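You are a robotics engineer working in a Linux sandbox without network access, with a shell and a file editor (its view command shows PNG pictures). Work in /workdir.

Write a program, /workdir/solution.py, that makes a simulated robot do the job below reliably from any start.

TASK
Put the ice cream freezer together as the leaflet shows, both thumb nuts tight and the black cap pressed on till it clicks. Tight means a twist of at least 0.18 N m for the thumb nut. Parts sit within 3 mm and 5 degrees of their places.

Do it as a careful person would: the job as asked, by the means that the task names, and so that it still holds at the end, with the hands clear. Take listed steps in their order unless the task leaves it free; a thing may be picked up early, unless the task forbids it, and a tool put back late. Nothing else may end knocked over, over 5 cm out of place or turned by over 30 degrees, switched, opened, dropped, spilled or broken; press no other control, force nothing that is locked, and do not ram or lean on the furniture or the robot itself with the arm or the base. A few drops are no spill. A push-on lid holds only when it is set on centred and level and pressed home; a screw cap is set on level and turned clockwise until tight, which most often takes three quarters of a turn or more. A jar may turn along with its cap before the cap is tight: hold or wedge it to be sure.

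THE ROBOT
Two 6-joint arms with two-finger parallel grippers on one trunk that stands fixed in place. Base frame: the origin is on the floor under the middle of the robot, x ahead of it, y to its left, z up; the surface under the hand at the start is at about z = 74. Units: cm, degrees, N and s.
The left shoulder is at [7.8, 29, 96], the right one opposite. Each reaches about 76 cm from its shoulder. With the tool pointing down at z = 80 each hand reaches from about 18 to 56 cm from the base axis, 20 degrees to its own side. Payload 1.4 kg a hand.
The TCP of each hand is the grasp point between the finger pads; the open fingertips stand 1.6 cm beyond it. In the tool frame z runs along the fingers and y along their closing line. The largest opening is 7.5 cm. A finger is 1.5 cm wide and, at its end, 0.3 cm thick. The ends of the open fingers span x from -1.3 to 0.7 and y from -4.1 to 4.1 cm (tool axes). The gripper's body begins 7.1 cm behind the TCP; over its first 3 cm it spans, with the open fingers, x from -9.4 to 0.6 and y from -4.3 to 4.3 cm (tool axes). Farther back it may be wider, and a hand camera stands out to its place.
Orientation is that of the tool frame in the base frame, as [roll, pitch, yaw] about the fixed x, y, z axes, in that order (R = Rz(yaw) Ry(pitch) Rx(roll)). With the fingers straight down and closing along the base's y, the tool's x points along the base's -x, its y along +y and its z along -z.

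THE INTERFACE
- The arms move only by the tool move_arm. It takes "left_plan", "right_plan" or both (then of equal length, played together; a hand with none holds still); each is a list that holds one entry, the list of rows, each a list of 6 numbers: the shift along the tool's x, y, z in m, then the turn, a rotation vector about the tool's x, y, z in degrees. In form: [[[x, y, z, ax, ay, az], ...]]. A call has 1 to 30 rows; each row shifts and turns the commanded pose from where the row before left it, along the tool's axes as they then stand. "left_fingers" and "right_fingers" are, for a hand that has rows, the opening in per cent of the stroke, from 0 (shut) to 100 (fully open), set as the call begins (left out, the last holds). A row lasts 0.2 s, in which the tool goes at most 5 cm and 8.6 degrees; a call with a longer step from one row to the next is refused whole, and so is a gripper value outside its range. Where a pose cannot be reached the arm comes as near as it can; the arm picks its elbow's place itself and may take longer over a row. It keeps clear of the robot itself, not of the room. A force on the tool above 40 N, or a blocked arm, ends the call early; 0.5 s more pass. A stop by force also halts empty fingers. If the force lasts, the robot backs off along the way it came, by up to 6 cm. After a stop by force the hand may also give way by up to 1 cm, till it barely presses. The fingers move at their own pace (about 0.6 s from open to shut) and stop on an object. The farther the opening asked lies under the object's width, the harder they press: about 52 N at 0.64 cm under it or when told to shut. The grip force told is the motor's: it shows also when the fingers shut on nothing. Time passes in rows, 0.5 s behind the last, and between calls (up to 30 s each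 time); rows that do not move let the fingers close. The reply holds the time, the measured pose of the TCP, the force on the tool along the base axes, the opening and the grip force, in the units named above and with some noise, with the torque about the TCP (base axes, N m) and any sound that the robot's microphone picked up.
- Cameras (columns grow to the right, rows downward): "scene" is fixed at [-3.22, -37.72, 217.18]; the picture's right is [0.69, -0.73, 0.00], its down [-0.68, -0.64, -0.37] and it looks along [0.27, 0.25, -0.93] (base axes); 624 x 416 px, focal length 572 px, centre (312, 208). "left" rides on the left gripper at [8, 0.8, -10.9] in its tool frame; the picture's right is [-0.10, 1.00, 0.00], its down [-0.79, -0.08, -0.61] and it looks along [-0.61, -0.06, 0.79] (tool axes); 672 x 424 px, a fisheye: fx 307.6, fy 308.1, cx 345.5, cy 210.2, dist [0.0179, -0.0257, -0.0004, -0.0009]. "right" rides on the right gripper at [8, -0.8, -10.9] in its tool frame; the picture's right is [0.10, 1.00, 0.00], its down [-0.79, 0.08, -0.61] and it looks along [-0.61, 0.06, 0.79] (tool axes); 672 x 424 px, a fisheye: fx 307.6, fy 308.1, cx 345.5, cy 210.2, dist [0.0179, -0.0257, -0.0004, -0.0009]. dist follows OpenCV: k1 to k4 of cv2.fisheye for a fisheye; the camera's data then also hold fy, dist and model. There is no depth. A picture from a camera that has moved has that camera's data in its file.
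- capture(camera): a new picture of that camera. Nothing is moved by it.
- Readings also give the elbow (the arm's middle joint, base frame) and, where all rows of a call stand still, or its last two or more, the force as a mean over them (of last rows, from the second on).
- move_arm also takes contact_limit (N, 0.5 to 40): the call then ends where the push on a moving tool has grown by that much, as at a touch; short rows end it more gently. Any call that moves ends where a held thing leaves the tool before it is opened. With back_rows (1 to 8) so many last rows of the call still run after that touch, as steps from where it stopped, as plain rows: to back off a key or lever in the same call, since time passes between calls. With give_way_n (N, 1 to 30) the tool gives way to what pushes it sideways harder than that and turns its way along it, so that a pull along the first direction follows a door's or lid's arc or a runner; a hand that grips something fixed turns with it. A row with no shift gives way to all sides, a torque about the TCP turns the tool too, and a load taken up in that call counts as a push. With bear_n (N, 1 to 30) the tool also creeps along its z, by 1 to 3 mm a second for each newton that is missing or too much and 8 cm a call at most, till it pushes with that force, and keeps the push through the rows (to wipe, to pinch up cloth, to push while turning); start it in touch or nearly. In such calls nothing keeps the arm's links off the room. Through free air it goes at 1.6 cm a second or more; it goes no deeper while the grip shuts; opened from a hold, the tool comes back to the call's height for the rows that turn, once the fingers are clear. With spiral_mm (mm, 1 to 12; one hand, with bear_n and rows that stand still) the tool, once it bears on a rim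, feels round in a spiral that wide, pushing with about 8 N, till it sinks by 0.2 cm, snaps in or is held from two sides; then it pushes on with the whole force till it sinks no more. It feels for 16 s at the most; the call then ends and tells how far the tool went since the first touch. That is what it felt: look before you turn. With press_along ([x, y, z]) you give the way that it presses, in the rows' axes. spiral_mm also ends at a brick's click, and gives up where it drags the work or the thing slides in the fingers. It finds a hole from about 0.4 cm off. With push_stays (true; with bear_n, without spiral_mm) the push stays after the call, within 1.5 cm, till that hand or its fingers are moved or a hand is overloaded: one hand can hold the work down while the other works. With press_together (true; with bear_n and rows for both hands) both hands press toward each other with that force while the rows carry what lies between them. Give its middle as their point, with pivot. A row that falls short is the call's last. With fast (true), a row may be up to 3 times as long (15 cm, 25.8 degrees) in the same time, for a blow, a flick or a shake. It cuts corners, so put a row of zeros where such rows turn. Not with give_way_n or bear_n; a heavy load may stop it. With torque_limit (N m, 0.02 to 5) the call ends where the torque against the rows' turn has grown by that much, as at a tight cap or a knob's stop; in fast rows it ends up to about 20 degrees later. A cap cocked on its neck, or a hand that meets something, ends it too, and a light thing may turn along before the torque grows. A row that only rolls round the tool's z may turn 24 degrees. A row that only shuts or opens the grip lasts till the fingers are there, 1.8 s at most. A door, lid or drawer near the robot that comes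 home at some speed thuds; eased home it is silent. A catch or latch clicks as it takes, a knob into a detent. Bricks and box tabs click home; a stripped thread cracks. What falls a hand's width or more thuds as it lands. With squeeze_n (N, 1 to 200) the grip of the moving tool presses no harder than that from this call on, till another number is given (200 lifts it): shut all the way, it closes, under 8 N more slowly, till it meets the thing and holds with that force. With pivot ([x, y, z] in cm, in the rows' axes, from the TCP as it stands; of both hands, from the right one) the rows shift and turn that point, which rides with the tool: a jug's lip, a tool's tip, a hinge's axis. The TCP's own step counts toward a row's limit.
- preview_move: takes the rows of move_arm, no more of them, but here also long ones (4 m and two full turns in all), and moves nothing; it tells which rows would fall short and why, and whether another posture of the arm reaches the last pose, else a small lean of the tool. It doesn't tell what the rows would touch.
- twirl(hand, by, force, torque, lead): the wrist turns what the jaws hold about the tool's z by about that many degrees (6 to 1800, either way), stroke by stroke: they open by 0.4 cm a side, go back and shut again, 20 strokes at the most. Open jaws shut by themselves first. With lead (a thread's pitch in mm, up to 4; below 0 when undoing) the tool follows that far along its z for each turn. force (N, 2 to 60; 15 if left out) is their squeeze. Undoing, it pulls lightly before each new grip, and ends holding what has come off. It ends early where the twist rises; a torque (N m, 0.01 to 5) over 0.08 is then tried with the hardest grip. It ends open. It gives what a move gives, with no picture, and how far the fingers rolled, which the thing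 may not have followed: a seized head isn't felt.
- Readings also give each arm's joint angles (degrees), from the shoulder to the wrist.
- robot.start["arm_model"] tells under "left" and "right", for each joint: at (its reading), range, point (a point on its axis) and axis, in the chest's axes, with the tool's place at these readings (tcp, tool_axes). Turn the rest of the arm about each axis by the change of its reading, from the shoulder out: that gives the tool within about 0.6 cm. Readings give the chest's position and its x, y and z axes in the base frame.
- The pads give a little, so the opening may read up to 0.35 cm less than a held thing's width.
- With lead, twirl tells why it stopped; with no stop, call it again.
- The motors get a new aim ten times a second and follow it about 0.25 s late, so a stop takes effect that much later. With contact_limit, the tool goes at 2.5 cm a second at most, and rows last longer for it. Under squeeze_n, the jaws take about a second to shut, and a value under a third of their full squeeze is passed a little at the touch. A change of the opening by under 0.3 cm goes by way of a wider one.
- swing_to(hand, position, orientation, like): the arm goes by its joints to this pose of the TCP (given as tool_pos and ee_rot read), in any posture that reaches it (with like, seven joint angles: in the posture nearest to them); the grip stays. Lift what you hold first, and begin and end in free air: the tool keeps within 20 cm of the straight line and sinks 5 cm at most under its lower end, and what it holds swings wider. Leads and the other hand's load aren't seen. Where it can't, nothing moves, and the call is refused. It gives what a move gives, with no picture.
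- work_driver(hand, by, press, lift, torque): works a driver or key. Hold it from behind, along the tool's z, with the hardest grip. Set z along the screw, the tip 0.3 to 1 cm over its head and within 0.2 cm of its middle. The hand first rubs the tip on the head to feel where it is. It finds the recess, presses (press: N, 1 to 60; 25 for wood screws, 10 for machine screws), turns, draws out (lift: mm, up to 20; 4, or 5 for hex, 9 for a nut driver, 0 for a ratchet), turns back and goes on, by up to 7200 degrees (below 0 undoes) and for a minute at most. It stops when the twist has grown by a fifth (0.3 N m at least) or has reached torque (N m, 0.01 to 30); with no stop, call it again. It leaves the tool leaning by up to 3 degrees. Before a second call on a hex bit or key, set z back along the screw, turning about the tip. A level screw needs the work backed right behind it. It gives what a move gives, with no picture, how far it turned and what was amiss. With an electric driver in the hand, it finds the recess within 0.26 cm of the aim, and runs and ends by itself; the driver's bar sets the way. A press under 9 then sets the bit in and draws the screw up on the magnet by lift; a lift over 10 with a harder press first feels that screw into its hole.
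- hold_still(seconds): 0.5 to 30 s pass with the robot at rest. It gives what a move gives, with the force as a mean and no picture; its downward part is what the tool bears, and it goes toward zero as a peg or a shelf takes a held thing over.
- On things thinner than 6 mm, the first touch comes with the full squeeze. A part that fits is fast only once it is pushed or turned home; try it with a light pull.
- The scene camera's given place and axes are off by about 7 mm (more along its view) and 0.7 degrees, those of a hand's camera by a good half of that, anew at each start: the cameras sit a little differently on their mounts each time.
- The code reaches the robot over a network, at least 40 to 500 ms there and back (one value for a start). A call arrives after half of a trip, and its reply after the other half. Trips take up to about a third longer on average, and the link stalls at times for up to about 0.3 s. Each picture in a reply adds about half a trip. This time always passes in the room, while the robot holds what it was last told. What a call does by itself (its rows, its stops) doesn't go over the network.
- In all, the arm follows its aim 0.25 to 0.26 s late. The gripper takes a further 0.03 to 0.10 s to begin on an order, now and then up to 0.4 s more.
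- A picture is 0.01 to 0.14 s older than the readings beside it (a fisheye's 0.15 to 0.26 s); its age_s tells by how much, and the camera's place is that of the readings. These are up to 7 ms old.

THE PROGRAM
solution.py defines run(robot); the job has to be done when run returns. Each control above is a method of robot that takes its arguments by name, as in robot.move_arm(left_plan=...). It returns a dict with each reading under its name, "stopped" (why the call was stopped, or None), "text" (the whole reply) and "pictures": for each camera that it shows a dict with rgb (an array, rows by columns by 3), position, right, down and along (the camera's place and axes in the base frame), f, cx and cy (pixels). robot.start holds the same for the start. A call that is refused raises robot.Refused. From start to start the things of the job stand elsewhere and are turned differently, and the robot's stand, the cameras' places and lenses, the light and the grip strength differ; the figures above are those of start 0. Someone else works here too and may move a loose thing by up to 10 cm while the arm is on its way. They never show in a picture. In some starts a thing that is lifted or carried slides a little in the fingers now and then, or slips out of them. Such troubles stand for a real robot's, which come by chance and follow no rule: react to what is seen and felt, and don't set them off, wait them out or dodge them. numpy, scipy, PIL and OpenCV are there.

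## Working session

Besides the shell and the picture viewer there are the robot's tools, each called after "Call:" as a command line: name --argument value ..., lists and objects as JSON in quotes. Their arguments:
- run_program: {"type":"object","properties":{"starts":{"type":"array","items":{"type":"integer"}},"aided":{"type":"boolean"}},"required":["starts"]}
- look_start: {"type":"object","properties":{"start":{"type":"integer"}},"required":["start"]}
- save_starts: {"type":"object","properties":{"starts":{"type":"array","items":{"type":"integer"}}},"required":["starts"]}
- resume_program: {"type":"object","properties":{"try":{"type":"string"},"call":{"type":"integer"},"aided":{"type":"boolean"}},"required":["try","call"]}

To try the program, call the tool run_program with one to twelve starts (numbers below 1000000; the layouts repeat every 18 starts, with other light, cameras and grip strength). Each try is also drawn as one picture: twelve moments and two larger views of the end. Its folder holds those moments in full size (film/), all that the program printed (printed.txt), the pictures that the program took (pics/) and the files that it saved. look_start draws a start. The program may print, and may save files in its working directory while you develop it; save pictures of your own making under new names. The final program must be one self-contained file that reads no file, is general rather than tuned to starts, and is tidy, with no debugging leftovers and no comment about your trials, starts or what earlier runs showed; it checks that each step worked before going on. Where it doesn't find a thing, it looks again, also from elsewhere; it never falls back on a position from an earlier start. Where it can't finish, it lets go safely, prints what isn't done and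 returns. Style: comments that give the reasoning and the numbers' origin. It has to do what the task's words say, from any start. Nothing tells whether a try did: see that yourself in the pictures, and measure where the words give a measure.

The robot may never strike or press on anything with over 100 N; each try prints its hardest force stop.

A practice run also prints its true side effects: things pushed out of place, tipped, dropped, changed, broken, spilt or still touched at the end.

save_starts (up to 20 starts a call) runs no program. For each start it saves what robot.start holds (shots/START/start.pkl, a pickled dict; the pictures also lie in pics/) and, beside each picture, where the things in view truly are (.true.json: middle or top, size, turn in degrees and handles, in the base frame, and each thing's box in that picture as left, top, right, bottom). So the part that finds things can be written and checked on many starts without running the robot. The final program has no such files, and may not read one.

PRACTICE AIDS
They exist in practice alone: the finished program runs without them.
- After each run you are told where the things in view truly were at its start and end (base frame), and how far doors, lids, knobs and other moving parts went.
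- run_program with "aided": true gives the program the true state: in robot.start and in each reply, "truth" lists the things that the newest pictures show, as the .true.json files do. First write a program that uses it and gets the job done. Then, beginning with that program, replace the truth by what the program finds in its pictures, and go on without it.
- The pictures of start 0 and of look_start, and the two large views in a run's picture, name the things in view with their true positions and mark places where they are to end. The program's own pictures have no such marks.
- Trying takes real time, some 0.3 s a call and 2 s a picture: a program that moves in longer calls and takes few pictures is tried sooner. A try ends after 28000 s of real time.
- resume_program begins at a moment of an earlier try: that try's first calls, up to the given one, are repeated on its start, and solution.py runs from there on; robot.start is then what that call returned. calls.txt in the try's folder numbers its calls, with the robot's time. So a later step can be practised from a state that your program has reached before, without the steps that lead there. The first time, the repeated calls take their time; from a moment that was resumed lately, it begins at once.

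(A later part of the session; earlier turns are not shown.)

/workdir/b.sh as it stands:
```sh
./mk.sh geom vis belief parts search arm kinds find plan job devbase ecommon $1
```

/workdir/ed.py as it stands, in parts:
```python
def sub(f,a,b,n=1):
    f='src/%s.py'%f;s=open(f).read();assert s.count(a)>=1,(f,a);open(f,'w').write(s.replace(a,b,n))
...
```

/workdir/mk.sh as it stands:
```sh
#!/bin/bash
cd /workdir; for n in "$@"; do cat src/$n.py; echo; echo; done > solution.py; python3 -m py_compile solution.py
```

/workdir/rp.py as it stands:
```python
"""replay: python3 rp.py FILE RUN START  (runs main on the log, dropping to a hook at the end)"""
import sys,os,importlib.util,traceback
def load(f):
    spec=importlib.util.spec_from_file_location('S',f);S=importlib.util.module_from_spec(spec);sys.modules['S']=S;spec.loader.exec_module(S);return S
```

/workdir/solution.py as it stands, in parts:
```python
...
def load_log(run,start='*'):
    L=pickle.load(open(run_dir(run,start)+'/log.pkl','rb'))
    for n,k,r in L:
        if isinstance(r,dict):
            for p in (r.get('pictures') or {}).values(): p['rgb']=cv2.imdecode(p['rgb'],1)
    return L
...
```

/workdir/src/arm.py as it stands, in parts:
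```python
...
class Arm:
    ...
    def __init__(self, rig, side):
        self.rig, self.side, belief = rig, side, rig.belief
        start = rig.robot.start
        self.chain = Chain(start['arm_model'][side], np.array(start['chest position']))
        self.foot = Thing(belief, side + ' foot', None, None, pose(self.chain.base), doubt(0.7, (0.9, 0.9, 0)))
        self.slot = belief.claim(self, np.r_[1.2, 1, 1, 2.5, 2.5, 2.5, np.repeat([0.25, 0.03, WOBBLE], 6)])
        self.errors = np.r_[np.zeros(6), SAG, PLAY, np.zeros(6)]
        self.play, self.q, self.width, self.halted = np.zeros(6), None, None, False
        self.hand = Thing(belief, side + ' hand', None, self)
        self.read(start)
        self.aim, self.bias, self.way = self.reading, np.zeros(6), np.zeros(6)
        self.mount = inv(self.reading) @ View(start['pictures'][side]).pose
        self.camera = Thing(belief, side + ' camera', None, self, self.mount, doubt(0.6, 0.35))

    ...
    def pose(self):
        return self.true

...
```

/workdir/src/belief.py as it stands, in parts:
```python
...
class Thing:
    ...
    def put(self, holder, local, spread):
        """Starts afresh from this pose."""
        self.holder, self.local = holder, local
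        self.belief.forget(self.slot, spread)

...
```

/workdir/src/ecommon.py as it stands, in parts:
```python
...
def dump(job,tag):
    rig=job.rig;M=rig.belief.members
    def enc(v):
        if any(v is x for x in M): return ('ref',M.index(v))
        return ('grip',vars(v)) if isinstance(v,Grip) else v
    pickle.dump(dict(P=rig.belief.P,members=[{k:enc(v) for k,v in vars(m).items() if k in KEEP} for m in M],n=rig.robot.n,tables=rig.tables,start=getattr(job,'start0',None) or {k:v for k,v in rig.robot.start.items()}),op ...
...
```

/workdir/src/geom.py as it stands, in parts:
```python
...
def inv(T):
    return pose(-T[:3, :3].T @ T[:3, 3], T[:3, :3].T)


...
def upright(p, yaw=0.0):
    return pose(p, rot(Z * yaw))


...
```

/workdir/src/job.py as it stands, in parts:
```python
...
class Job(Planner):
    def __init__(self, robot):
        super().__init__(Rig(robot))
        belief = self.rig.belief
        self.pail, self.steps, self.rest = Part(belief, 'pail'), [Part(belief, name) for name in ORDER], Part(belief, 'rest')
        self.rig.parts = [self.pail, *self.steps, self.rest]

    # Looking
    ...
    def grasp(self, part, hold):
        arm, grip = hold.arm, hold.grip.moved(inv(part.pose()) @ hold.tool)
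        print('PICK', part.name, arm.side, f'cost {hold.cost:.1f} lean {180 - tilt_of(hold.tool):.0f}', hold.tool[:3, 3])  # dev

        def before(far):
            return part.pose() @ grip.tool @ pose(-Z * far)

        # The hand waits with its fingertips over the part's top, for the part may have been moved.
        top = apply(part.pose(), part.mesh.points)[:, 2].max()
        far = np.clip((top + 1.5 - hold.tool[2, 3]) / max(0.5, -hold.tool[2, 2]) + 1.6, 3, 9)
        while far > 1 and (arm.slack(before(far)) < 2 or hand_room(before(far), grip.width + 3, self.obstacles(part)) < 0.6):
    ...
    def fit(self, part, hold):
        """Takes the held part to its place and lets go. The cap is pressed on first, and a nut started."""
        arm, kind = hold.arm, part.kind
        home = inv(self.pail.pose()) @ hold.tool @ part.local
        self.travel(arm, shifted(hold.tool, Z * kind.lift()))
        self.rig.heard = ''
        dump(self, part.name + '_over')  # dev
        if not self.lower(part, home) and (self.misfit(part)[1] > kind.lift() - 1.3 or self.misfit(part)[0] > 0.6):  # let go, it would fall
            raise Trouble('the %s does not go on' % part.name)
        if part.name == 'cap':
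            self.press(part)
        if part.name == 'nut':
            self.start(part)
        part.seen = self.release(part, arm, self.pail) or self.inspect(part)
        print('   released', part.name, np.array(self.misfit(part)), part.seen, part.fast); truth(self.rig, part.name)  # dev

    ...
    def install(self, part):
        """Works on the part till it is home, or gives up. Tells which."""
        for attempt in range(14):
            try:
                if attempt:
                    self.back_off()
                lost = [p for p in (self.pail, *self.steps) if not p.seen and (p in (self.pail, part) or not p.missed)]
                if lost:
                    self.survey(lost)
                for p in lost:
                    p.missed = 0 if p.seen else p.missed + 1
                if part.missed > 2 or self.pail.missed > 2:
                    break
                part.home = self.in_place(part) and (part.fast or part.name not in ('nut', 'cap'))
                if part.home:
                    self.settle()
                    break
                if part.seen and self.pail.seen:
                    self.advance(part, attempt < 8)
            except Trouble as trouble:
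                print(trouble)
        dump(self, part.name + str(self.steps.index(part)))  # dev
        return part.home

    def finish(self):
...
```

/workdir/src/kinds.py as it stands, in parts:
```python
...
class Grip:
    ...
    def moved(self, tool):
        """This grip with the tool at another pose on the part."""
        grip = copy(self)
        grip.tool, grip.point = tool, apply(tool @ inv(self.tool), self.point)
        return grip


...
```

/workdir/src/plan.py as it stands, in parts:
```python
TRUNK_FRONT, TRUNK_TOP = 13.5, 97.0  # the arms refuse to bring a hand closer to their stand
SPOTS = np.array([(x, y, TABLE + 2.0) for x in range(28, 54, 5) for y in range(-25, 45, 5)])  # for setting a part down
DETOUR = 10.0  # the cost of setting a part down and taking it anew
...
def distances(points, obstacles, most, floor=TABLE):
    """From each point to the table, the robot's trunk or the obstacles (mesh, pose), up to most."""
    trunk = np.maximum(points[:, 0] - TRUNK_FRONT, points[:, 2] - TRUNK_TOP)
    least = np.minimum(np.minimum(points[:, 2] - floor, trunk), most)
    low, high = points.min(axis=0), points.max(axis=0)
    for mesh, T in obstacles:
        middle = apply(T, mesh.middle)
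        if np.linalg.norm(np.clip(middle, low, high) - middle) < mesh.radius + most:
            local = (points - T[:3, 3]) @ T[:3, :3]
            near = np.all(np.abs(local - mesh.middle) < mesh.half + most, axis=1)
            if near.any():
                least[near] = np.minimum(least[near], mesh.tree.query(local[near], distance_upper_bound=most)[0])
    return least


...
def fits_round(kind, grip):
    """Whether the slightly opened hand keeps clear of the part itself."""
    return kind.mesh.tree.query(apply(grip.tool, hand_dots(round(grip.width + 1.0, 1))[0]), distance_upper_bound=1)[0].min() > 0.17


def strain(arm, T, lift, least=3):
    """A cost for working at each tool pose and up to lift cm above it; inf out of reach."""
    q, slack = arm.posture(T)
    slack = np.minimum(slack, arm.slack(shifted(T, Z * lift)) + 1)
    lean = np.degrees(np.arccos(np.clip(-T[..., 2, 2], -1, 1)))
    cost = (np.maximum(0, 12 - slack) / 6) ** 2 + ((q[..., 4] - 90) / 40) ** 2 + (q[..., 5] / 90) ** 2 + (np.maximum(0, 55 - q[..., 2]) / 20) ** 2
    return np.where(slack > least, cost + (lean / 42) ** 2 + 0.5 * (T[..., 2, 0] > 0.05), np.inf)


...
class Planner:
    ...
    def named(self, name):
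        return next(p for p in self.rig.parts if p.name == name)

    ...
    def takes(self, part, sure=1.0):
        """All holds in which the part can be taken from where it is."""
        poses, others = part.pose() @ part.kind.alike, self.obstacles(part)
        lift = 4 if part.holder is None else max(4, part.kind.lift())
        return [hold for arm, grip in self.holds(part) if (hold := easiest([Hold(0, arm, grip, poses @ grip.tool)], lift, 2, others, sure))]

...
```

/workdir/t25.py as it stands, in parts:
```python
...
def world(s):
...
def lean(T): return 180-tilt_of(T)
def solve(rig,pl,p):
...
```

```bash
cd /workdir && cp -r src old/src_d && cat ed.py && python3 - <<'E'
from ed import *
sub('plan',"TRUNK_FRONT, TRUNK_TOP = 13.5, 97.0  # the arms refuse to bring a hand closer to their stand\n",
"""# The arms refuse to bring a hand into the plate that they stand on (front, side, top) or round their
# feet (x, y, radius). Both were mapped with preview_move.
PLATE, FEET = (17.0, 44.0, 84.5), (6.0, 30.0, 6.5)
""")
sub('plan','''    """From each point to the table, the robot's trunk or the obstacles (mesh, pose), up to most."""
    trunk = np.maximum(points[:, 0] - TRUNK_FRONT, points[:, 2] - TRUNK_TOP)
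''','''    """From each point to the table, the robot's trunk or the obstacles (mesh, pose), up to most."""
    folded = np.c_[points[:, 0], np.abs(points[:, 1]), points[:, 2]]
    trunk = np.minimum((folded - PLATE).max(axis=1), np.hypot(*(folded[:, :2] - FEET[:2]).T) - FEET[2])
''')
sub('plan','''    return np.where(slack > least, cost''','''    for U in arm.failures:  # within some 4 cm and 20 degrees of where a step has failed, another hold is worth a try
        cost = cost + 3 * np.exp(-np.sum((T - U)[..., :3, :] ** 2 / [0.25, 0.25, 0.25, 16], axis=(-2, -1)))
    return np.where(slack > least, cost''')
sub('arm',"self.play, self.q, self.width, self.halted = np.zeros(6), None, None, False","self.play, self.q, self.width, self.halted, self.failures = np.zeros(6), None, None, False, []")
sub('job',"        self.rig.parts = [self.pail, *self.steps, self.rest]\n","        self.rig.parts, self.tried = [self.pail, *self.steps, self.rest], None\n")
sub('job',"        arm, grip = hold.arm, hold.grip.moved(inv(part.pose()) @ hold.tool)\n","        arm, grip, self.tried = hold.arm, hold.grip.moved(inv(part.pose()) @ hold.tool), hold\n")
sub('job',"        arm, kind = hold.arm, part.kind\n","        arm, kind, self.tried = hold.arm, part.kind, hold\n")
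sub('job',"""            try:
                if attempt:
""","""            try:
                self.tried = None
                if attempt:
""")
sub('job',"""                print(trouble)
        dump(""","""                print(trouble)
                if self.tried:
                    self.tried.arm.failures.append(self.tried.tool)
        dump(""")
E
./b.sh m1; cat t25.py
```

```text
def sub(f,a,b,n=1):
    f='src/%s.py'%f;s=open(f).read();assert s.count(a)>=1,(f,a);open(f,'w').write(s.replace(a,b,n))
def between(f,a,b,new):
    f='src/%s.py'%f;s=open(f).read();i=s.index(a);j=s.index(b,i);open(f,'w').write(s[:i]+new+s[j:])
# planner over all layouts (true poses), with parts put home one after the other
from dev import *
exec(src('geom','vis','belief','parts','search','arm','kinds','find','plan','devbase'))
def world(s):
    st=pickle.load(open(f'shots/{s}/start.pkl','rb'))
    class R: start=st;n=0
    rig=Rig(R);th=all_truth(s)
    for n in ['pail','canister','dasher','lid','bridge','nut','crank','cap']:
        for T in true_poses(th,n):
            p=Part(rig.belief,n);p.put(None,T,np.zeros(6));p.seen=True;rig.parts.append(p)
    pl=Planner(rig);p=Part(rig.belief,'rest');p.put(None,shifted(pl.named('bridge').pose(),-Z*1.2),np.zeros(6));p.seen=True;rig.parts.append(p)
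    nuts=[p for p in rig.parts if p.name=='nut'];nuts[0].stud=STUD;nuts[1].stud=-STUD
    return rig,pl
def lean(T): return 180-tilt_of(T)
def solve(rig,pl,p):
    out=''
    for k in range(5):
        t=time.time()
        try: h,direct=pl.plan(p,True)
        except Trouble as e: return out+' FAIL'
        out+=f' {h.arm.side[0]}{h.cost:.0f}/{lean(h.tool):.0f}'
        if direct: return out
        g=h.grip.moved(inv(p.pose())@h.tool)
        put=pl.relay(p,[Hold(0,h.arm,g,None)],pl.finishes(p));T=put.tool@inv(g.tool)
        rest=min((r@S for r in p.kind.rests[p.name=='bridge':] for S in p.kind.alike),key=lambda R:np.linalg.norm(R[2,:3]-T[2,:3]))
        m=apply(T,p.mesh.middle);p.put(None,upright([*m[:2],0],yaw_of(T@inv(rest)))@rest,np.zeros(6))
        out+=f'>({m[0]:.0f},{m[1]:.0f},t{tilt_of(T):.0f},l{lean(put.tool):.0f})'
    return out+' LOOP'
if __name__=='__main__':
  for s in map(int,sys.argv[1:]):
    rig,pl=world(s);out=[];t0=time.time()
    for p in rig.parts[1:-1]:
        t=time.time();out.append(p.name+solve(rig,pl,p)+f' [{time.time()-t:.0f}s]')
        p.put(pl.named('pail'),inv(pl.named('pail').pose())@pl.seats(p)[0][1],np.zeros(6))
    print(s,' | '.join(out),flush=True)
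```

```bash
cd /workdir && (time python3 t25.py 0 1 2 3 4 5 6 7 8) > /tmp/a.txt 2>&1 & cd /workdir; python3 t25.py 9 10 11 12 13 14 16 17 > /tmp/b.txt 2>&1; wait; cat /tmp/a.txt /tmp/b.txt; cat t26.py
```

```text
0 canister l0/12 [1s] | dasher l0/16 [0s] | lid l1/24 [0s] | bridge l7/48 [1s] | nut l3/40 [0s] | nut l2/24 [0s] | crank r3/40 [0s] | cap l0/8 [0s]
1 canister l0/16 [0s] | dasher l1/16 [0s] | lid l0/16 [0s] | bridge r5/40 [1s] | nut l17/48 [1s] | nut l1/8 [0s] | crank l3/40 [0s] | cap l0/12 [0s]
2 canister l0/12 [0s] | dasher l0/16 [0s] | lid l0/8 [0s] | bridge r4/40 [1s] | nut l2/24 [0s] | nut l1/0 [0s] | crank r6/40 [0s] | cap r2/40 [0s]
3 canister l0/16 [0s] | dasher r1/24 [0s] | lid l0/16 [0s] | bridge r2/16 [1s] | nut r1/8 [0s] | nut l1/0 [0s] | crank l1/16 [0s] | cap l2/32 [0s]
4 canister l1/24 [0s] | dasher l0/16 [0s] | lid l0/8 [0s] | bridge r4/40 [1s] | nut l4/40 [0s] | nut l3/16 [0s] | crank r14/40>(33,-5,t0,l40) l1/8 [2s] | cap r1/36 [0s]
5 canister l0/4 [0s] | dasher l1/24 [0s] | lid l1/32 [0s] | bridge l3/40 [1s] | nut l1/0 [0s] | nut l1/0 [0s] | crank r11/0>(28,-5,t0,l0) l1/0 [2s] | cap l0/8 [0s]
6 canister l0/8 [0s] | dasher l1/20 [0s] | lid l0/0 [0s] | bridge r5/40 [1s] | nut l1/8 [0s] | nut l2/28 [0s] | crank l1/8 [0s] | cap l2/8 [1s]
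7 canister l2/40 [0s] | dasher l1/20 [0s] | lid l0/16 [0s] | bridge r10/16 [1s] | nut r3/36 [0s] | nut r1/8 [0s] | crank l2/32 [0s] | cap r0/20 [0s]
8 canister l0/20 [0s] | dasher l1/24 [0s] | lid l0/16 [0s] | bridge l6/48 [1s] | nut l1/0 [0s] | nut l3/32 [0s] | crank l2/24 [0s] | cap l0/16 [0s]

real	0m27.595s
user	0m27.407s
sys	0m0.092s
9 canister l1/28 [1s] | dasher l0/8 [0s] | lid l1/24 [0s] | bridge l8/41 [1s] | nut l3/20 [0s] | nut l1/0 [0s] | crank l2/8 [0s] | cap l1/24 [0s]
10 canister l1/36 [0s] | dasher l0/12 [0s] | lid l0/8 [0s] | bridge r6/40 [1s] | nut r2/24 [0s] | nut l3/36 [0s] | crank r13/32>(28,30,t0,l32) l1/0 [2s] | cap l0/4 [0s]
11 canister l2/44 [0s] | dasher l0/16 [0s] | lid l1/24 [0s] | bridge r5/40 [1s] | nut l2/20 [0s] | nut l4/44 [0s] | crank l0/8 [0s] | cap l0/20 [0s]
12 canister l0/16 [0s] | dasher l1/20 [0s] | lid l0/16 [0s] | bridge l5/40 [1s] | nut l1/16 [0s] | nut r2/20 [0s] | crank l4/16 [0s] | cap l2/36 [0s]
13 canister l1/32 [0s] | dasher l2/40 [0s] | lid l1/32 [0s] | bridge r12/35 [0s] | nut l2/28 [0s] | nut r2/28 [0s] | crank r12/0>(38,-20,t0,l0) l1/32 [2s] | cap l1/32 [0s]
14 canister l0/20 [0s] | dasher l1/24 [0s] | lid l1/24 [0s] | bridge r21/8>(33,5,t0,l8) l8/16 [2s] | nut l2/24 [0s] | nut l2/20 [0s] | crank r17/56>(43,5,t4,l52) l0/16 [1s] | cap l2/36 [0s]
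16 canister l0/12 [0s] | dasher l0/8 [0s] | lid l0/8 [0s] | bridge r3/32 [1s] | nut l2/12 [0s] | nut l1/0 [0s] | crank l2/24 [0s] | cap l1/20 [0s]
17 canister l0/20 [0s] | dasher l1/24 [0s] | lid l0/16 [0s] | bridge r3/24 [1s] | nut r1/12 [0s] | nut l2/0 [0s] | crank r2/24 [0s] | cap r1/24 [0s]
from t25 import *
for s in map(int,sys.argv[1:]):
    rig,pl=world(s);out=[];rng=np.random.default_rng(s)
    for p in rig.parts[1:-1]:
        m=p.middle()
        for rest in p.kind.rests[1:]:
            for k in range(100):
                p.put(None,upright([*(m[:2]+rng.normal(size=2)*4),0],rng.uniform(0,360))@rest,np.zeros(6))
                if distances(apply(p.pose(),p.mesh.cloud),pl.obstacles(p),1,floor=0).min()>0.4 and p.middle()[0]>22: break
            t=time.time();q=p.middle();print(s,p.name,f't{tilt_of(rest):.0f} ({q[0]:.0f},{q[1]:.0f},{np.degrees(np.arctan2(*p.pose()[1::-1,2])):.0f})',solve(rig,pl,p),f' [{time.time()-t:.0f}s]',flush=True)
        p.put(pl.named('pail'),inv(pl.named('pail').pose())@pl.seats(p)[0][1],np.zeros(6))
```

```bash
cd /workdir && grep -A6 -m3 '^PICK cap' runs/029_start12/dbg.txt | cut -c1-200; python3 - <<'E'
from rp import load
S=load('solution.py')
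L=S.load_log(29,12);last=None
for i,(n,k,r) in enumerate(L):
    if isinstance(r,dict):
        for t in r.get('truth') or []:
            if t['name']=='crank cap' and t['centre']!=last: print(i,n,t['centre'],t['tilt']);last=t['centre']
E
```

```text
PICK cap right cost 1.2 lean 32 [ 32.63 -26.56  76.  ]
  see 507 right pail 351:0.87/0.7, bridge 170:0.79/1.0
   # 508 move_arm None {'right hand out of reach, approached as far as the arm can': "row 13 (row 13: the arm would meet the robot's body; short by 1.3 cm and 0.0 degrees)"}
the right arm was stopped: right hand out of reach, approached as far as the arm can
PICK cap right cost 1.2 lean 32 [ 32.63 -26.56  76.  ]
  see 511 right pail 348:0.89/1.0, bridge 168:0.80/0.7
   # 512 move_arm None {'right hand out of reach, approached as far as the arm can': "row 13 (row 13: the arm would meet the robot's body; short by 1.4 cm and 0.0 degrees)"}
the right arm was stopped: right hand out of reach, approached as far as the arm can
PICK cap right cost 1.2 lean 32 [ 32.62 -26.56  76.  ]
  see 515 right pail 357:0.88/0.8, bridge 168:0.82/0.6
   # 516 move_arm None {'right hand out of reach, approached as far as the arm can': "row 13 (row 13: the arm would meet the robot's body; short by 1.4 cm and 0.0 degrees)"}
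the right arm was stopped: right hand out of reach, approached as far as the arm can
PICK cap right cost 1.2 lean 32 [ 32.63 -26.56  76.  ]
  see 519 right pail 354:0.88/0.2, bridge 169:0.81/0.5
   # 520 move_arm None {'right hand out of reach, approached as far as the arm can': "row 13 (row 13: the arm would meet the robot's body; short by 1.5 cm and 0.0 degrees)"}
0 start [32.0, -26.7, 74.9] 0
508 move_arm [26.3, -30.0, 74.9] 0
509 move_arm [25.6, -30.5, 74.9] 0
```

View /workdir/runs/029_start12/o511_right.jpg

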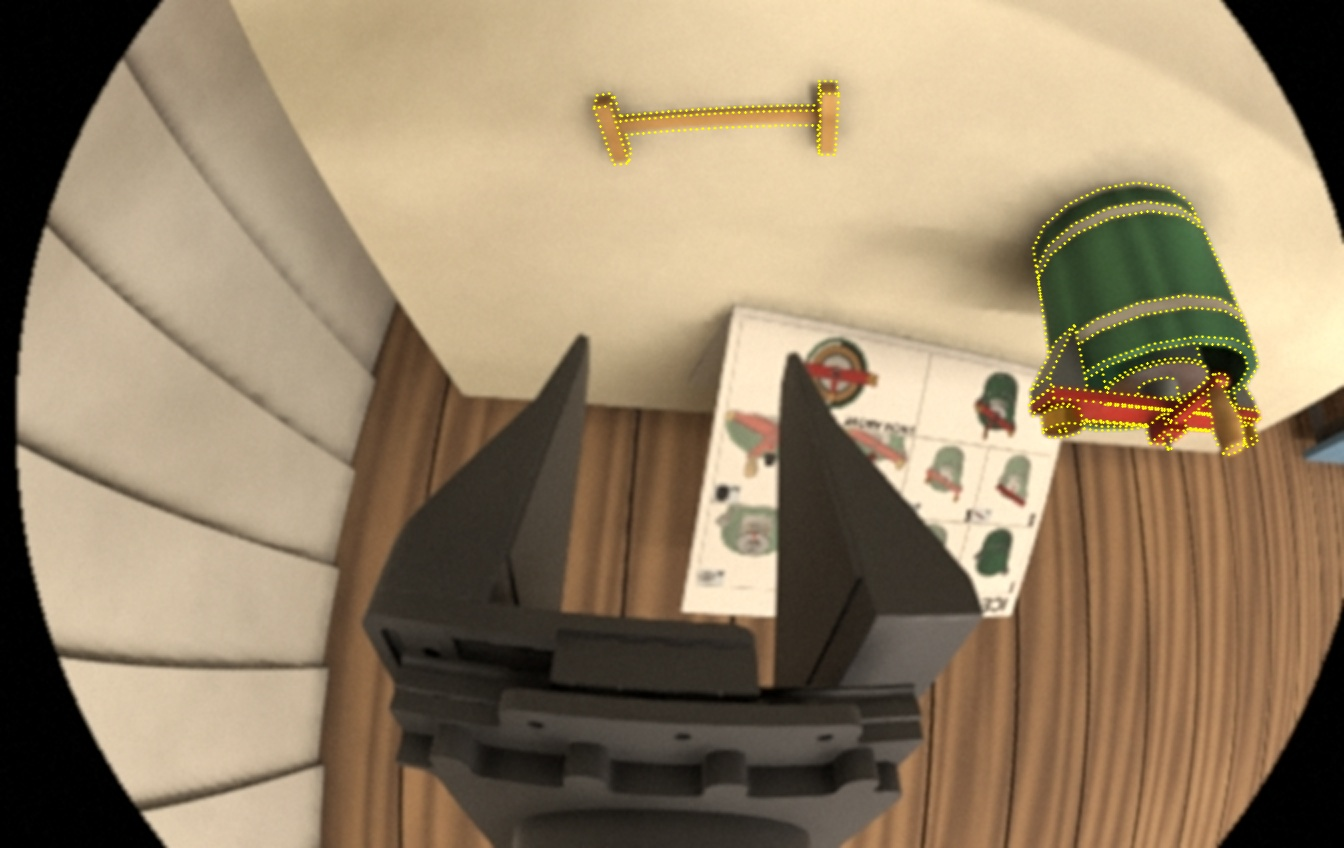

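```bash
cd /workdir && grep -n -B14 -A8 "# 292 " runs/029_start26/dbg.txt | cut -c1-220; echo ......; grep -n -B8 -A14 "# 322 " runs/029_start26/dbg.txt | cut -c1-220; echo .....;  grep -n -B8 -A10 "# 319 " runs/029_start12/dbg.txt | cut -c1-220
```

```text
231-  see 276 left pail 379:0.91/0.7, bridge 754:0.72/0.7, nut 101:0.96/0.6
232-   stroke 12 [0.02 0.17 0.35] drags [0.09 0.05 0.08] False off [-0.19 -0.14 -0.05]
233-      truth thumb nut [35.9, 2.9, 74.7] -105.0 0 [74.0, 75.5]
234-      truth thumb nut [46.6, 26.0, 89.9] 33.0 0 [89.2, 90.7]
235-     turned to 301 torque 0.06 [ 6.3 -0.6  1.5]
236-  see 282 left pail 387:0.89/0.6, bridge 767:0.72/0.5, nut 104:1.00/0.4
237-   stroke 13 [0.02 0.11 0.16] drags [0.05 0.08 0.06] False off [-0.21 -0.29 -0.11]
238-      truth thumb nut [35.9, 2.9, 74.7] -105.0 0 [74.0, 75.5]
239-      truth thumb nut [46.6, 26.0, 89.9] -136.0 0 [89.1, 90.6]
240-     turned to 301 torque 0.12 [ 5.  -1.4  0.7]
241-  see 289 left pail 385:0.91/0.3, bridge 774:0.70/0.4, nut 102:0.97/0.8
242-   stroke 14 [0.03 0.07 0.37] drags [0.08 0.06 0.12] False off [ 0.08 -0.29 -0.2 ]
243-      truth thumb nut [35.9, 2.9, 74.7] -105.0 0 [74.0, 75.5]
244-      truth thumb nut [46.6, 26.0, 89.8] 69.0 0 [89.1, 90.6]
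245:   # 292 move_arm stopped in row 14 (left hand): the held thing left the tool; the commanded pose is now the measured one {'stopped in row 14 (left hand)': 'the held thing left the tool; the commanded pose is now the
246-     turned to 373 torque -0.10 [-5.3 -0.6 -1.4]
247-  see 297 left pail 330:0.92/0.5, bridge 683:0.72/0.3, nut 105:0.95/1.3
248-   stroke 15 [0.03 0.07 0.46] drags [0.08 0.06 0.12] False off [-0.01  1.16  0.67]
249-      truth thumb nut [35.9, 2.9, 74.7] -105.0 0 [74.0, 75.5]
250-      truth thumb nut [46.6, 26.0, 89.8] 61.0 0 [89.1, 90.6]
251-   # 301 move_arm stopped in row 3 (left hand): the torque grew by the amount asked; the commanded pose is now the measured one {'stopped in row 3 (left hand)': 'the torque grew by the amount asked; the commanded pos
252-     turned to 465 torque -0.02 [0.4 0.  0. ]
253-     tighten 457 458.7 0.19 [-7.1  1.1  0.9]
......
267-  see 315 left pail 247:0.92/0.9J, nut 69:0.93/0.9J
268-at grip left # 318 true [34.67  3.17 76.18] err [ 0.1  -0.02  0.05] [-0.02 -0.05 -0.11] F [ 1.4 -2.7 -3.2] [0.   0.05 0.08] w 4.73 0.1
269-  see 321 left pail 269:0.83/1.9, bridge 72:0.95/2.3, nut 74:0.96/1.8
270-lifted left # 321 true [34.63  3.38 78.58]  F [-0.3 -1.3 -3.2] [-0.01 -0.03  0.03] w 2.5 54.1
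271-   in hand moved [ 0.11 -0.13  0.03 -0.12  0.02  2.86]
272-      truth thumb nut [35.9, 3.1, 77.2] -112.0 0 [76.4, 77.9]
273-      truth thumb nut [46.6, 26.0, 89.8] 47.0 0 [89.1, 90.6]
274-FIT nut cost 2.1 lean 36
275:   # 322 move_arm stopped in row 9 (left hand): the held thing left the tool; the commanded pose is now the measured one {'stopped in row 9 (left hand)': 'the held thing left the tool; the commanded pose is now the m
276-the nut left the fingers
277-  survey 0 missing ['nut']
278-     try nut 0.52 3 [31.87 10.88 74.    0.    0.    0.  ] -> 0.97 [0.95 1.   0.   0.   0.  ]
279-  survey 1 missing []
280-PICK nut left cost 4.8 lean 32 [31.6  11.17 76.15]
281-  see 335 left pail 359:0.89/1.1, bridge 198:0.95/0.6, nut 19:0.92/2.3, crank 129:0.88/2.5, cap 33:0.97/2.0
282-  see 337 left pail 101:0.95/1.6, nut 30:1.00/3.1
283-  see 339 left pail 79:0.95/0.2, nut 34:1.00/1.0
284-at grip left # 341 true [31.62 11.31 76.06] err [ 0.02  0.09 -0.07] [ 0.19 -0.04 -0.05] F [ 0.6 -1.7 -2.2] [-0.05 -0.02  0.03] w 4.75 0.1
285-  see 344 left pail 87:0.86/1.1, nut 51:0.65/0.5
286-lifted left # 344 true [31.63 11.36 78.64]  F [-0.4 -0.8 -2.3] [-0.04 -0.1  -0.01] w 2.52 55.0
287-   in hand moved [ 0.01 -0.    0.   -0.44 -0.15 -0.55]
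288-      truth thumb nut [32.6, 11.7, 77.3] -75.0 0 [76.6, 78.1]
289-      truth thumb nut [46.6, 26.0, 89.8] 47.0 0 [89.1, 90.6]
.....
275-  see 309 left pail 566:0.86/1.2, bridge 724:0.80/2.1, nut 99:0.98/2.0
276-=== state nut4 at call 309
277-PICK nut left cost 2.0 lean 24 [ 27.2  -18.08  76.16]
278-  see 311 left nut 48:0.98/0.8, cap 26:0.99/1.6
279-  see 313 left nut 86:0.99/1.3
280-  see 315 left nut 96:1.00/1.3
281-at grip left # 316 true [ 27.22 -18.03  76.07] err [-0.01  0.02 -0.09] [-0.02 -0.05  0.21] F [-1.7  4.   1.2] [ 0.03 -0.02  0.06] w 4.68 0.1
282-the nut left the fingers
283:   # 319 move_arm stopped in row 1 (left hand): the held thing left the tool; the commanded pose is now the measured one {'stopped in row 1 (left hand)': 'the held thing left the tool; the commanded pose is now the m
284-     try nut 0.72 1 [ 27.13 -18.13  74.     0.     0.     0.  ] -> 0.00 [0.98 0.   0.  ]
285-     try nut 0.57 1 [ 27.13 -18.63  75.49   0.   180.     0.  ] -> 0.00 [0.52]
286-     try nut 0.53 1 [ 27.25 -16.64  75.35  69.52  76.47 -86.94] -> 0.00 [0.5]
287-     try nut 0.50 1 [ 27.21 -19.86  75.35 -79.95  54.11  63.22] -> 0.00 [0.52]
288-  survey 0 missing ['nut']
289-     try nut 0.72 1 [ 27.15 -18.14  73.99  -0.03   0.02   0.02] -> 0.95 [0.97 0.93 0.95 0.   0.  ]
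290-     try nut 0.59 3 [ 27.13 -18.38  75.49  -0.   180.     0.  ] -> 0.00 [0.72 0.67 0.   0.37 0.  ]
291-     try nut 0.59 4 [ 27.13 -18.12  75.49  -0.   180.     0.  ] -> 0.00 [0.65 0.75 0.   0.33 0.  ]
292-  survey 1 missing []
293-PICK nut right cost 1.9 lean 20 [ 26.9  -18.34  76.17]
```

```bash
cd /workdir && cat > t44.py <<'E'
from rp import load
import sys
S=load('solution.py')
run,st,a,b,side=int(sys.argv[1]),int(sys.argv[2]),int(sys.argv[3]),int(sys.argv[4]),sys.argv[5]
L=S.load_log(run,st)
for i in range(a,b):
    n,k,r=L[i]
    t=[(x['centre'],x['tilt']) for x in r.get('truth') or [] if len(sys.argv)>6 and sys.argv[6] in x['name']]
    if n!='capture': print(i,r['time'],n,{a:(len(b[0]) if 'plan' in a else b) for a,b in k.items()},r[side+'_tool_pos'],r[side+'_gripper_width'],r[side+'_gripper_force'],r['stopped'],r.get('heard',''),t)
    else: print(i,n,k,t)
E
python3 t44.py 29 12 314 326 left nut;  python3 t44.py 29 26 319 327 left nut; grep -h "heard" runs/02*/dbg.txt | sed 's/.*heard//' | sort | uniq -c | sort -rn | head
```

```text
314 599.7 move_arm {'left_plan': 4, 'left_fingers': 62.666666666666664} [25.67, -18.75, 78.22] 4.68 0.1 None  [([26.3, -18.4, 74.7], 0), ([46.7, 17.7, 89.8], 0)]
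315 capture {'camera': 'left'} [([26.3, -18.4, 74.7], 0), ([46.7, 17.7, 89.8], 0)]
316 601.3 move_arm {'left_plan': 3} [25.49, -19.16, 77.32] 4.68 0.1 None  [([26.3, -18.4, 74.7], 0), ([46.7, 17.7, 89.8], 0)]
317 602.6 move_arm {'left_plan': 2, 'squeeze_n': 200, 'left_fingers': 0.0} [25.51, -19.21, 77.31] 2.66 51.8 None  [([26.3, -18.4, 74.8], 0), ([46.7, 17.7, 89.8], 0)]
318 604.2 move_arm {'left_plan': 5} [25.51, -19.0, 79.36] 0.0 36.2 None  [([26.1, -18.1, 74.7], 0), ([46.7, 17.7, 89.8], 0)]
319 605.1 move_arm {'left_plan': 3} [25.54, -18.98, 79.28] 0.0 36.4 stopped in row 1 (left hand): the held thing left the tool; the commanded pose is now the measured one  [([26.1, -18.1, 74.7], 0), ([46.7, 17.7, 89.8], 0)]
320 606.3 move_arm {'left_plan': 2, 'squeeze_n': 200, 'left_fingers': 16.0} [25.53, -18.98, 79.28] 1.2 0.1 None  [([26.1, -18.1, 74.7], 0), ([46.7, 17.7, 89.8], 0)]
321 capture {'camera': 'scene'} [([26.1, -18.1, 74.7], 0), ([46.7, 17.7, 89.8], 0)]
322 capture {'camera': 'left'} [([26.1, -18.1, 74.7], 0), ([46.7, 17.7, 89.8], 0)]
323 capture {'camera': 'right'} [([26.1, -18.1, 74.7], 0), ([46.7, 17.7, 89.8], 0)]
324 616.2 move_arm {'left_plan': 30} [35.84, 43.19, 105.47] 1.2 0.1 None  [([26.1, -18.1, 74.7], 0), ([46.7, 17.7, 89.8], 0)]
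325 618.7 move_arm {'left_plan': 9} [24.38, 50.45, 106.51] 1.2 0.1 None  [([26.1, -18.1, 74.7], 0), ([46.7, 17.7, 89.8], 0)]
319 597.9 move_arm {'left_plan': 2, 'squeeze_n': 200, 'left_fingers': 0.0} [35.54, 3.17, 76.59] 2.5 54.6 None  [([36.1, 3.0, 74.8], 0), ([46.6, 26.0, 89.8], 0)]
320 599.6 move_arm {'left_plan': 5} [35.46, 3.36, 79.03] 2.5 54.1 None  [([35.9, 3.1, 77.2], 0), ([46.6, 26.0, 89.8], 0)]
321 capture {'camera': 'left'} [([35.9, 3.1, 77.2], 0), ([46.6, 26.0, 89.8], 0)]
322 602.6 move_arm {'left_plan': 27} [34.86, 4.48, 93.57] 0.0 42.2 stopped in row 9 (left hand): the held thing left the tool; the commanded pose is now the measured one  [([32.6, 11.6, 74.7], 0), ([46.6, 26.0, 89.8], 0)]
323 604.0 move_arm {'left_plan': 3} [34.88, 4.53, 93.53] 0.0 41.8 None  [([32.6, 11.6, 74.7], 0), ([46.6, 26.0, 89.8], 0)]
324 605.3 move_arm {'left_plan': 3} [34.92, 4.76, 93.38] 0.0 42.3 None  [([32.6, 11.6, 74.7], 0), ([46.6, 26.0, 89.8], 0)]
325 606.6 move_arm {'left_plan': 2, 'squeeze_n': 200, 'left_fingers': 16.0} [34.93, 4.78, 93.37] 1.2 0.1 None  [([32.6, 11.6, 74.7], 0), ([46.6, 26.0, 89.8], 0)]
326 capture {'camera': 'scene'} [([32.6, 11.6, 74.7], 0), ([46.6, 26.0, 89.8], 0)]
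     18 ': 'snap'}
```

```bash
cd /workdir && (time python3 t26.py 0 1 2 3 4 5 6 7 8) > /tmp/a.txt 2>&1 & cd /workdir; python3 t26.py 9 10 11 12 13 14 16 17 > /tmp/b.txt 2>&1; wait; cat /tmp/a.txt /tmp/b.txt | grep -v bridge | sort -k2,3 -s | cut -c1-150
```

```text
sys	0m0.116s
user	2m3.103s
real	2m3.577s
0 canister t90 (34,32,15)  FAIL  [1s]
1 canister t90 (45,42,52)  FAIL  [0s]
2 canister t90 (49,33,-67)  FAIL  [0s]
3 canister t90 (64,18,-72)  FAIL  [0s]
4 canister t90 (60,25,-9)  FAIL  [0s]
5 canister t90 (28,45,-174)  FAIL  [0s]
6 canister t90 (50,45,133)  l5/50  [0s]
7 canister t90 (64,8,-81)  r22/90>(28,-10,t0,l4) l0/16  [1s]
8 canister t90 (47,47,115)  l4/46  [0s]
9 canister t90 (60,16,-143)  l6/61  [1s]
10 canister t90 (59,41,-62)  l14/90  [0s]
11 canister t90 (69,27,-143)  l24/90  [1s]
12 canister t90 (39,26,-37)  FAIL  [0s]
13 canister t90 (41,47,-19)  FAIL  [0s]
14 canister t90 (54,39,-107)  FAIL  [1s]
16 canister t90 (53,41,34)  FAIL  [0s]
17 canister t90 (54,27,-159)  FAIL  [0s]
0 cap t90 (27,-11,140)  l21/2>(48,30,t90,l2) l8/46  [3s]
1 cap t90 (37,-11,-75)  r20/46>(28,-15,t8,l36) l0/12  [2s]
2 cap t90 (40,-20,80)  l8/46  [0s]
3 cap t90 (25,-27,133)  r21/2>(48,-25,t90,l2) r8/46  [3s]
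4 cap t90 (53,-6,-176)  l8/46  [0s]
5 cap t90 (51,17,-111)  l9/34  [0s]
6 cap t90 (26,19,-59)  r34/14>(38,-25,t90,l14) l7/46  [3s]
7 cap t90 (47,-20,145)  l8/46  [0s]
8 cap t90 (34,-10,48)  l10/34  [0s]
9 cap t90 (56,5,48)  r25/30>(28,-5,t94,l26) l8/34  [3s]
10 cap t90 (36,-2,136)  l7/46  [0s]
11 cap t90 (46,-8,-77)  r20/46>(28,-15,t8,l36) l0/12  [2s]
12 cap t90 (37,-20,-72)  r14/34  [0s]
13 cap t90 (52,-12,151)  l11/42  [0s]
14 cap t90 (47,-20,-8)  r21/2>(28,-5,t90,l2) l8/46  [2s]
16 cap t90 (37,-5,-120)  r9/34  [0s]
17 cap t90 (32,-21,151)  r21/2>(38,-20,t90,l2) r8/46  [3s]
0 crank t90 (37,-24,160)  l17/42>(33,40,t0,l48) l1/0  [2s]
0 crank t90 (37,-33,-104)  r19/42>(28,-20,t0,l48) l2/16  [1s]
1 crank t90 (39,-18,-168)  l17/42>(28,30,t0,l48) l1/16  [2s]
1 crank t90 (40,-15,118)  l16/42>(33,30,t0,l48) l1/8  [2s]
2 crank t90 (52,-4,-100)  r18/38>(28,-15,t4,l48) l2/8  [1s]
2 crank t90 (52,-6,148)  l15/42>(33,30,t0,l48) l0/8  [2s]
3 crank t90 (27,-17,36)  r28/2>(28,-10,t90,l2) l16/42>(33,40,t0,l48) l1/16  [3s]
3 crank t90 (27,-4,135)  l28/2>(48,35,t90,l2) l16/42>(33,20,t0,l48) l1/16  [3s]
4 crank t90 (59,1,-58)  FAIL  [0s]
4 crank t90 (58,-4,160)  l15/42>(33,30,t0,l48) l0/8  [2s]
5 crank t90 (38,-10,-27)  r20/30>(33,0,t8,l52) l1/0  [1s]
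5 crank t90 (39,-16,-10)  r23/22>(38,5,t12,l56) l1/0  [2s]
6 crank t90 (32,1,161)  r30/2>(28,-10,t90,l2) l16/42>(33,40,t0,l48) l0/0  [3s]
6 crank t90 (35,-3,-169)  r18/34>(28,-15,t8,l48) l0/0  [1s]
7 crank t90 (41,-16,-52)  r21/30>(33,20,t8,l52) l1/16  [2s]
7 crank t90 (39,-24,-36)  r22/30>(33,20,t8,l52) l2/16  [1s]
8 crank t90 (30,11,-128)  r28/2>(38,-20,t90,l2) r18/42>(28,-15,t0,l48) l3/24  [2s]
8 crank t90 (31,5,73)  l19/42>(38,35,t0,l48) l1/24  [2s]
9 crank t90 (38,-9,-98)  r18/42>(33,-10,t0,l48) l2/0  [2s]
9 crank t90 (34,-11,-68)  r18/42>(28,-15,t0,l48) l1/0  [1s]
10 crank t90 (65,-3,-15)  r37/46>(28,-15,t94,l42) l17/42>(33,40,t0,l48) l1/0  [3s]
10 crank t90 (64,-2,65)  r37/42>(28,-15,t90,l42) l16/42>(33,30,t0,l48) l1/0  [3s]
11 crank t90 (49,9,11)  l29/10>(28,10,t90,l10) r17/42>(28,-15,t0,l48) l2/8  [3s]
11 crank t90 (43,4,135)  l16/42>(33,40,t0,l48) l0/0  [2s]
12 crank t90 (30,7,56)  l31/18>(38,40,t90,l18) l16/42>(33,40,t0,l48) l1/16  [3s]
12 crank t90 (34,9,-109)  l22/30>(53,40,t8,l52) l1/16  [1s]
13 crank t90 (54,-17,-79)  r20/42>(28,-20,t0,l48) l2/32  [1s]
13 crank t90 (52,-21,111)  l18/46>(28,10,t0,l44) l1/32  [1s]
14 crank t90 (74,-17,145)  FAIL  [0s]
14 crank t90 (66,-16,-79)  FAIL  [0s]
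16 crank t90 (53,3,-59)  FAIL  [0s]
16 crank t90 (55,5,25)  l30/18>(28,-10,t90,l18) r16/42>(28,-15,t0,l48) l0/0  [3s]
17 crank t90 (41,-25,-45)  r20/30>(38,25,t8,l52) l1/16  [2s]
17 crank t90 (36,-24,-33)  r21/30>(33,20,t8,l52) l1/16  [1s]
0 dasher t90 (30,21,-119)  l15/2>(33,30,t90,l2) l4/34  [1s]
1 dasher t90 (43,59,-163)  l15/46>(28,20,t0,l44) l1/16  [1s]
2 dasher t90 (24,42,-53)  l4/38  [0s]
3 dasher t90 (22,10,-82)  l4/34  [0s]
4 dasher t90 (40,42,-179)  l9/50  [0s]
5 dasher t90 (61,34,-177)  l23/6>(28,-10,t90,l6) r4/34  [1s]
6 dasher t90 (57,21,164)  FAIL  [0s]
7 dasher t90 (45,23,-1)  l13/2>(33,30,t90,l2) l3/34  [1s]
8 dasher t90 (30,25,-174)  l15/2>(33,30,t90,l2) l4/38  [1s]
9 dasher t90 (29,45,15)  l5/37  [0s]
10 dasher t90 (52,40,94)  l5/37  [0s]
11 dasher t90 (42,45,19)  l15/2>(33,40,t90,l2) l4/37  [1s]
12 dasher t90 (32,20,-120)  l15/22>(53,30,t0,l68) l0/20  [1s]
13 dasher t90 (51,26,13)  l23/34>(33,-20,t90,l34) r3/38  [1s]
14 dasher t90 (28,1,-118)  r15/2>(33,5,t90,l2) l4/37  [1s]
16 dasher t90 (36,45,53)  l14/18>(33,-0,t0,l72) l0/8  [1s]
17 dasher t90 (30,14,-176)  l15/2>(33,25,t90,l2) l4/37  [1s]
0 nut t180 (54,-12,-158)  r20/44>(28,-25,t98,l38) r5/38  [2s]
0 nut t180 (34,-27,-7)  r20/36>(33,30,t98,l46) l5/38  [2s]
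1 nut t180 (69,12,135)  FAIL  [0s]
1 nut t180 (38,4,-98)  l21/44>(28,30,t98,l38) l5/38  [2s]
2 nut t180 (39,-8,-80)  l20/44>(28,30,t98,l38) l5/38  [2s]
2 nut t180 (34,-6,132)  r20/36>(33,30,t98,l46) l5/38  [2s]
3 nut t180 (54,-23,-54)  r21/36>(33,30,t98,l46) l5/38  [2s]
3 nut t180 (30,-11,144)  l21/44>(28,30,t98,l38) l5/38  [2s]
4 nut t180 (60,11,26)  l31/40>(38,-25,t94,l46) r5/38  [2s]
4 nut t180 (29,8,-180)  l20/36>(38,-25,t98,l46) r5/38  [2s]
5 nut t180 (34,1,31)  r20/44>(43,-10,t98,l38) l5/46  [2s]
5 nut t180 (33,4,-160)  r21/44>(43,-10,t98,l38) l5/46  [2s]
6 nut t180 (41,-7,-125)  r20/44>(38,-25,t98,l38) l5/46  [2s]
6 nut t180 (23,-30,-133)  r21/36>(38,-10,t98,l46) l6/34  [2s]
7 nut t180 (52,-3,-145)  r32/32>(33,30,t102,l46) l5/38  [2s]
7 nut t180 (53,-37,137)  r20/44>(28,-25,t98,l38) l5/46  [2s]
8 nut t180 (38,3,-147)  r20/44>(38,-25,t98,l38) l5/46  [2s]
8 nut t180 (48,-6,102)  l21/44>(28,35,t98,l38) l6/38  [2s]
9 nut t180 (36,3,-5)  r20/44>(38,-25,t98,l38) l5/46  [2s]
9 nut t180 (37,7,32)  r20/44>(38,-25,t98,l38) l6/46  [2s]
10 nut t180 (43,-3,39)  l20/44>(33,30,t98,l38) r5/46  [2s]
10 nut t180 (27,-26,-167)  r19/36>(33,30,t98,l46) l5/38  [2s]
11 nut t180 (42,-20,157)  r20/36>(28,30,t98,l46) l5/38  [2s]
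11 nut t180 (64,13,88)  l21/44>(28,30,t98,l38) l5/34  [2s]
12 nut t180 (34,-17,117)  r19/36>(33,30,t98,l46) l5/38  [2s]
12 nut t180 (57,-9,-104)  r21/44>(28,-15,t98,l38) r7/46  [2s]
13 nut t180 (38,14,-15)  l20/44>(28,30,t98,l38) l5/38  [2s]
13 nut t180 (35,-3,-26)  l20/44>(33,30,t98,l38) r6/46  [2s]
14 nut t180 (38,22,-126)  l20/36>(33,-25,t98,l46) r5/38  [2s]
14 nut t180 (35,-17,152)  r19/36>(33,30,t98,l46) l5/38  [2s]
16 nut t180 (55,10,-125)  l22/44>(33,40,t98,l38) l6/46  [3s]
16 nut t180 (28,14,-27)  l21/36>(33,40,t98,l46) l5/38  [2s]
17 nut t180 (31,8,106)  l20/44>(33,30,t98,l38) r5/46  [2s]
17 nut t180 (30,3,94)  l21/44>(28,30,t98,l38) l5/38  [2s]
0 nut t90 (54,-15,75)  r16/10>(28,-15,t90,l10) r5/34  [2s]
0 nut t90 (33,-14,-156)  r15/2>(28,10,t90,l2) l5/38  [3s]
1 nut t90 (63,13,-70)  FAIL  [1s]
1 nut t90 (33,-1,179)  r15/2>(28,10,t90,l2) l5/38  [2s]
2 nut t90 (48,-16,-117)  r16/2>(28,10,t90,l2) l5/38  [2s]
2 nut t90 (36,0,-15)  l14/2>(28,35,t90,l2) l4/38  [2s]
3 nut t90 (53,-33,-72)  r16/2>(28,-20,t90,l2) r4/38  [2s]
3 nut t90 (32,-3,68)  r20/46>(33,30,t90,l46) l5/38  [2s]
4 nut t90 (64,10,-123)  FAIL  [1s]
4 nut t90 (31,6,55)  r16/34>(33,25,t90,l34) l5/38  [2s]
5 nut t90 (36,2,100)  l15/2>(33,-5,t90,l2) l5/46  [2s]
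5 nut t90 (30,10,-3)  l6/34  [0s]
6 nut t90 (39,-10,-150)  r6/46  [0s]
6 nut t90 (31,-31,177)  r16/2>(38,-25,t90,l2) l5/46  [2s]
7 nut t90 (49,-8,-162)  FAIL  [1s]
7 nut t90 (49,-40,131)  r7/34  [0s]
8 nut t90 (39,9,-52)  r11/34  [0s]
8 nut t90 (43,-1,-17)  l16/2>(28,35,t90,l2) l5/38  [2s]
9 nut t90 (36,7,-91)  r16/22>(43,-25,t90,l22) l5/46  [2s]
9 nut t90 (40,2,-90)  l15/2>(28,35,t90,l2) l5/38  [2s]
10 nut t90 (47,-13,-104)  r7/46  [0s]
10 nut t90 (35,-32,-5)  r7/34  [0s]
11 nut t90 (38,-15,7)  r15/2>(28,0,t90,l2) l5/34  [2s]
11 nut t90 (75,5,29)  FAIL  [0s]
12 nut t90 (27,-21,64)  r5/38  [0s]
12 nut t90 (59,-8,-16)  r28/42>(33,25,t90,l42) l5/38  [2s]
13 nut t90 (40,8,34)  r16/34>(38,20,t90,l34) l5/34  [2s]
13 nut t90 (40,-6,-81)  r6/34  [0s]
14 nut t90 (39,35,159)  l6/46  [0s]
14 nut t90 (26,-19,-178)  r15/2>(28,10,t90,l2) l5/38  [2s]
16 nut t90 (63,10,73)  FAIL  [0s]
16 nut t90 (26,7,-29)  r17/22>(33,-0,t90,l22) l5/34  [2s]
17 nut t90 (25,14,174)  l15/2>(28,-10,t90,l2) r5/38  [2s]
17 nut t90 (34,4,105)  r24/18>(28,-20,t90,l18) r5/38  [2s]
```

```bash
cd /workdir && cat > t45.py <<'E'
from t25 import *
rig,pl=world(12);p=pl.named('canister')
for q in rig.parts:
    if q is not p and q.name!='pail': q.seen=False
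for xy in [(39,28),(52,35)]:
  for yaw in range(0,360,30):
    p.put(None,upright([*xy,0],yaw)@p.kind.rests[1],np.zeros(6))
    t=pl.takes(p);t2=pl.takes(p,0.4)
    print(xy,f"mouth {np.degrees(np.arctan2(*p.pose()[1::-1,2])):.0f}",len(t),len(t2),[(h.arm.side[0],h.grip.lean,round(h.cost,1),round(lean(h.tool))) for h in sorted(t or t2,key=lambda h:h.cost)[:3]],solve(rig,pl,p))
print([g.lean for g in p.kind.grips if fits_round(p.kind,g)])
E
python3 t45.py
```

```text
(39, 28) mouth 0 0 0 []  FAIL
(39, 28) mouth 30 0 0 []  FAIL
(39, 28) mouth 60 3 3 [('l', 56, np.float64(2.1), 37), ('l', 52, np.float64(2.3), 40), ('l', 44, np.float64(4.3), 53)]  l6/53
(39, 28) mouth 90 10 10 [('l', 56, np.float64(2.2), 34), ('l', 52, np.float64(2.5), 40), ('l', 44, np.float64(2.8), 48)]  l4/48
(39, 28) mouth 120 11 15 [('l', 56, np.float64(2.9), 34), ('l', 52, np.float64(3.2), 38), ('l', 44, np.float64(3.9), 46)]  l5/50
(39, 28) mouth 150 4 4 [('l', 44, np.float64(8.3), 80), ('l', 40, np.float64(8.8), 80), ('l', 36, np.float64(10.0), 81)]  l10/80
(39, 28) mouth 180 2 2 [('r', 56, np.float64(3.8), 54), ('r', 52, np.float64(4.1), 56)]  r11/56
(39, 28) mouth -150 7 13 [('l', 44, np.float64(6.4), 53), ('l', 56, np.float64(6.5), 54), ('l', 52, np.float64(6.9), 56)]  l8/53
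(39, 28) mouth -120 13 19 [('l', 56, np.float64(2.7), 34), ('l', 52, np.float64(3.0), 38), ('l', 44, np.float64(3.6), 46)]  l5/50
(39, 28) mouth -90 0 0 []  FAIL
(39, 28) mouth -60 0 0 []  FAIL
(39, 28) mouth -30 0 0 []  FAIL
(52, 35) mouth 0 0 0 []  FAIL
(52, 35) mouth 30 0 0 []  FAIL
(52, 35) mouth 60 0 0 []  FAIL
(52, 35) mouth 90 6 6 [('l', 56, np.float64(3.2), 44), ('l', 52, np.float64(3.5), 47), ('l', 44, np.float64(4.7), 53)]  l6/53
(52, 35) mouth 120 14 15 [('l', 56, np.float64(2.9), 34), ('l', 52, np.float64(3.2), 38), ('l', 44, np.float64(3.9), 46)]  l5/50
(52, 35) mouth 150 2 7 [('l', 52, np.float64(5.2), 67), ('l', 56, np.float64(5.2), 66)]  l11/67
(52, 35) mouth 180 0 0 []  FAIL
(52, 35) mouth -150 2 5 [('r', -4, np.float64(7.9), 89), ('r', 0, np.float64(8.8), 90)]  r19/89>(28,0,t0,l4) l0/16
(52, 35) mouth -120 6 8 [('l', 56, np.float64(3.4), 37), ('l', 52, np.float64(3.6), 40), ('l', 44, np.float64(4.4), 46)]  l6/50
(52, 35) mouth -90 0 0 []  FAIL
(52, 35) mouth -60 0 0 []  FAIL
(52, 35) mouth -30 0 0 []  FAIL
[-4, 0, 4, 8, 12, 16, 20, 24, 28, 32, 36, 40, 44, 52, 56, -4, 0, 4, 8, 12, 16, 20, 24, 28, 32, 36, 40, 44]
```

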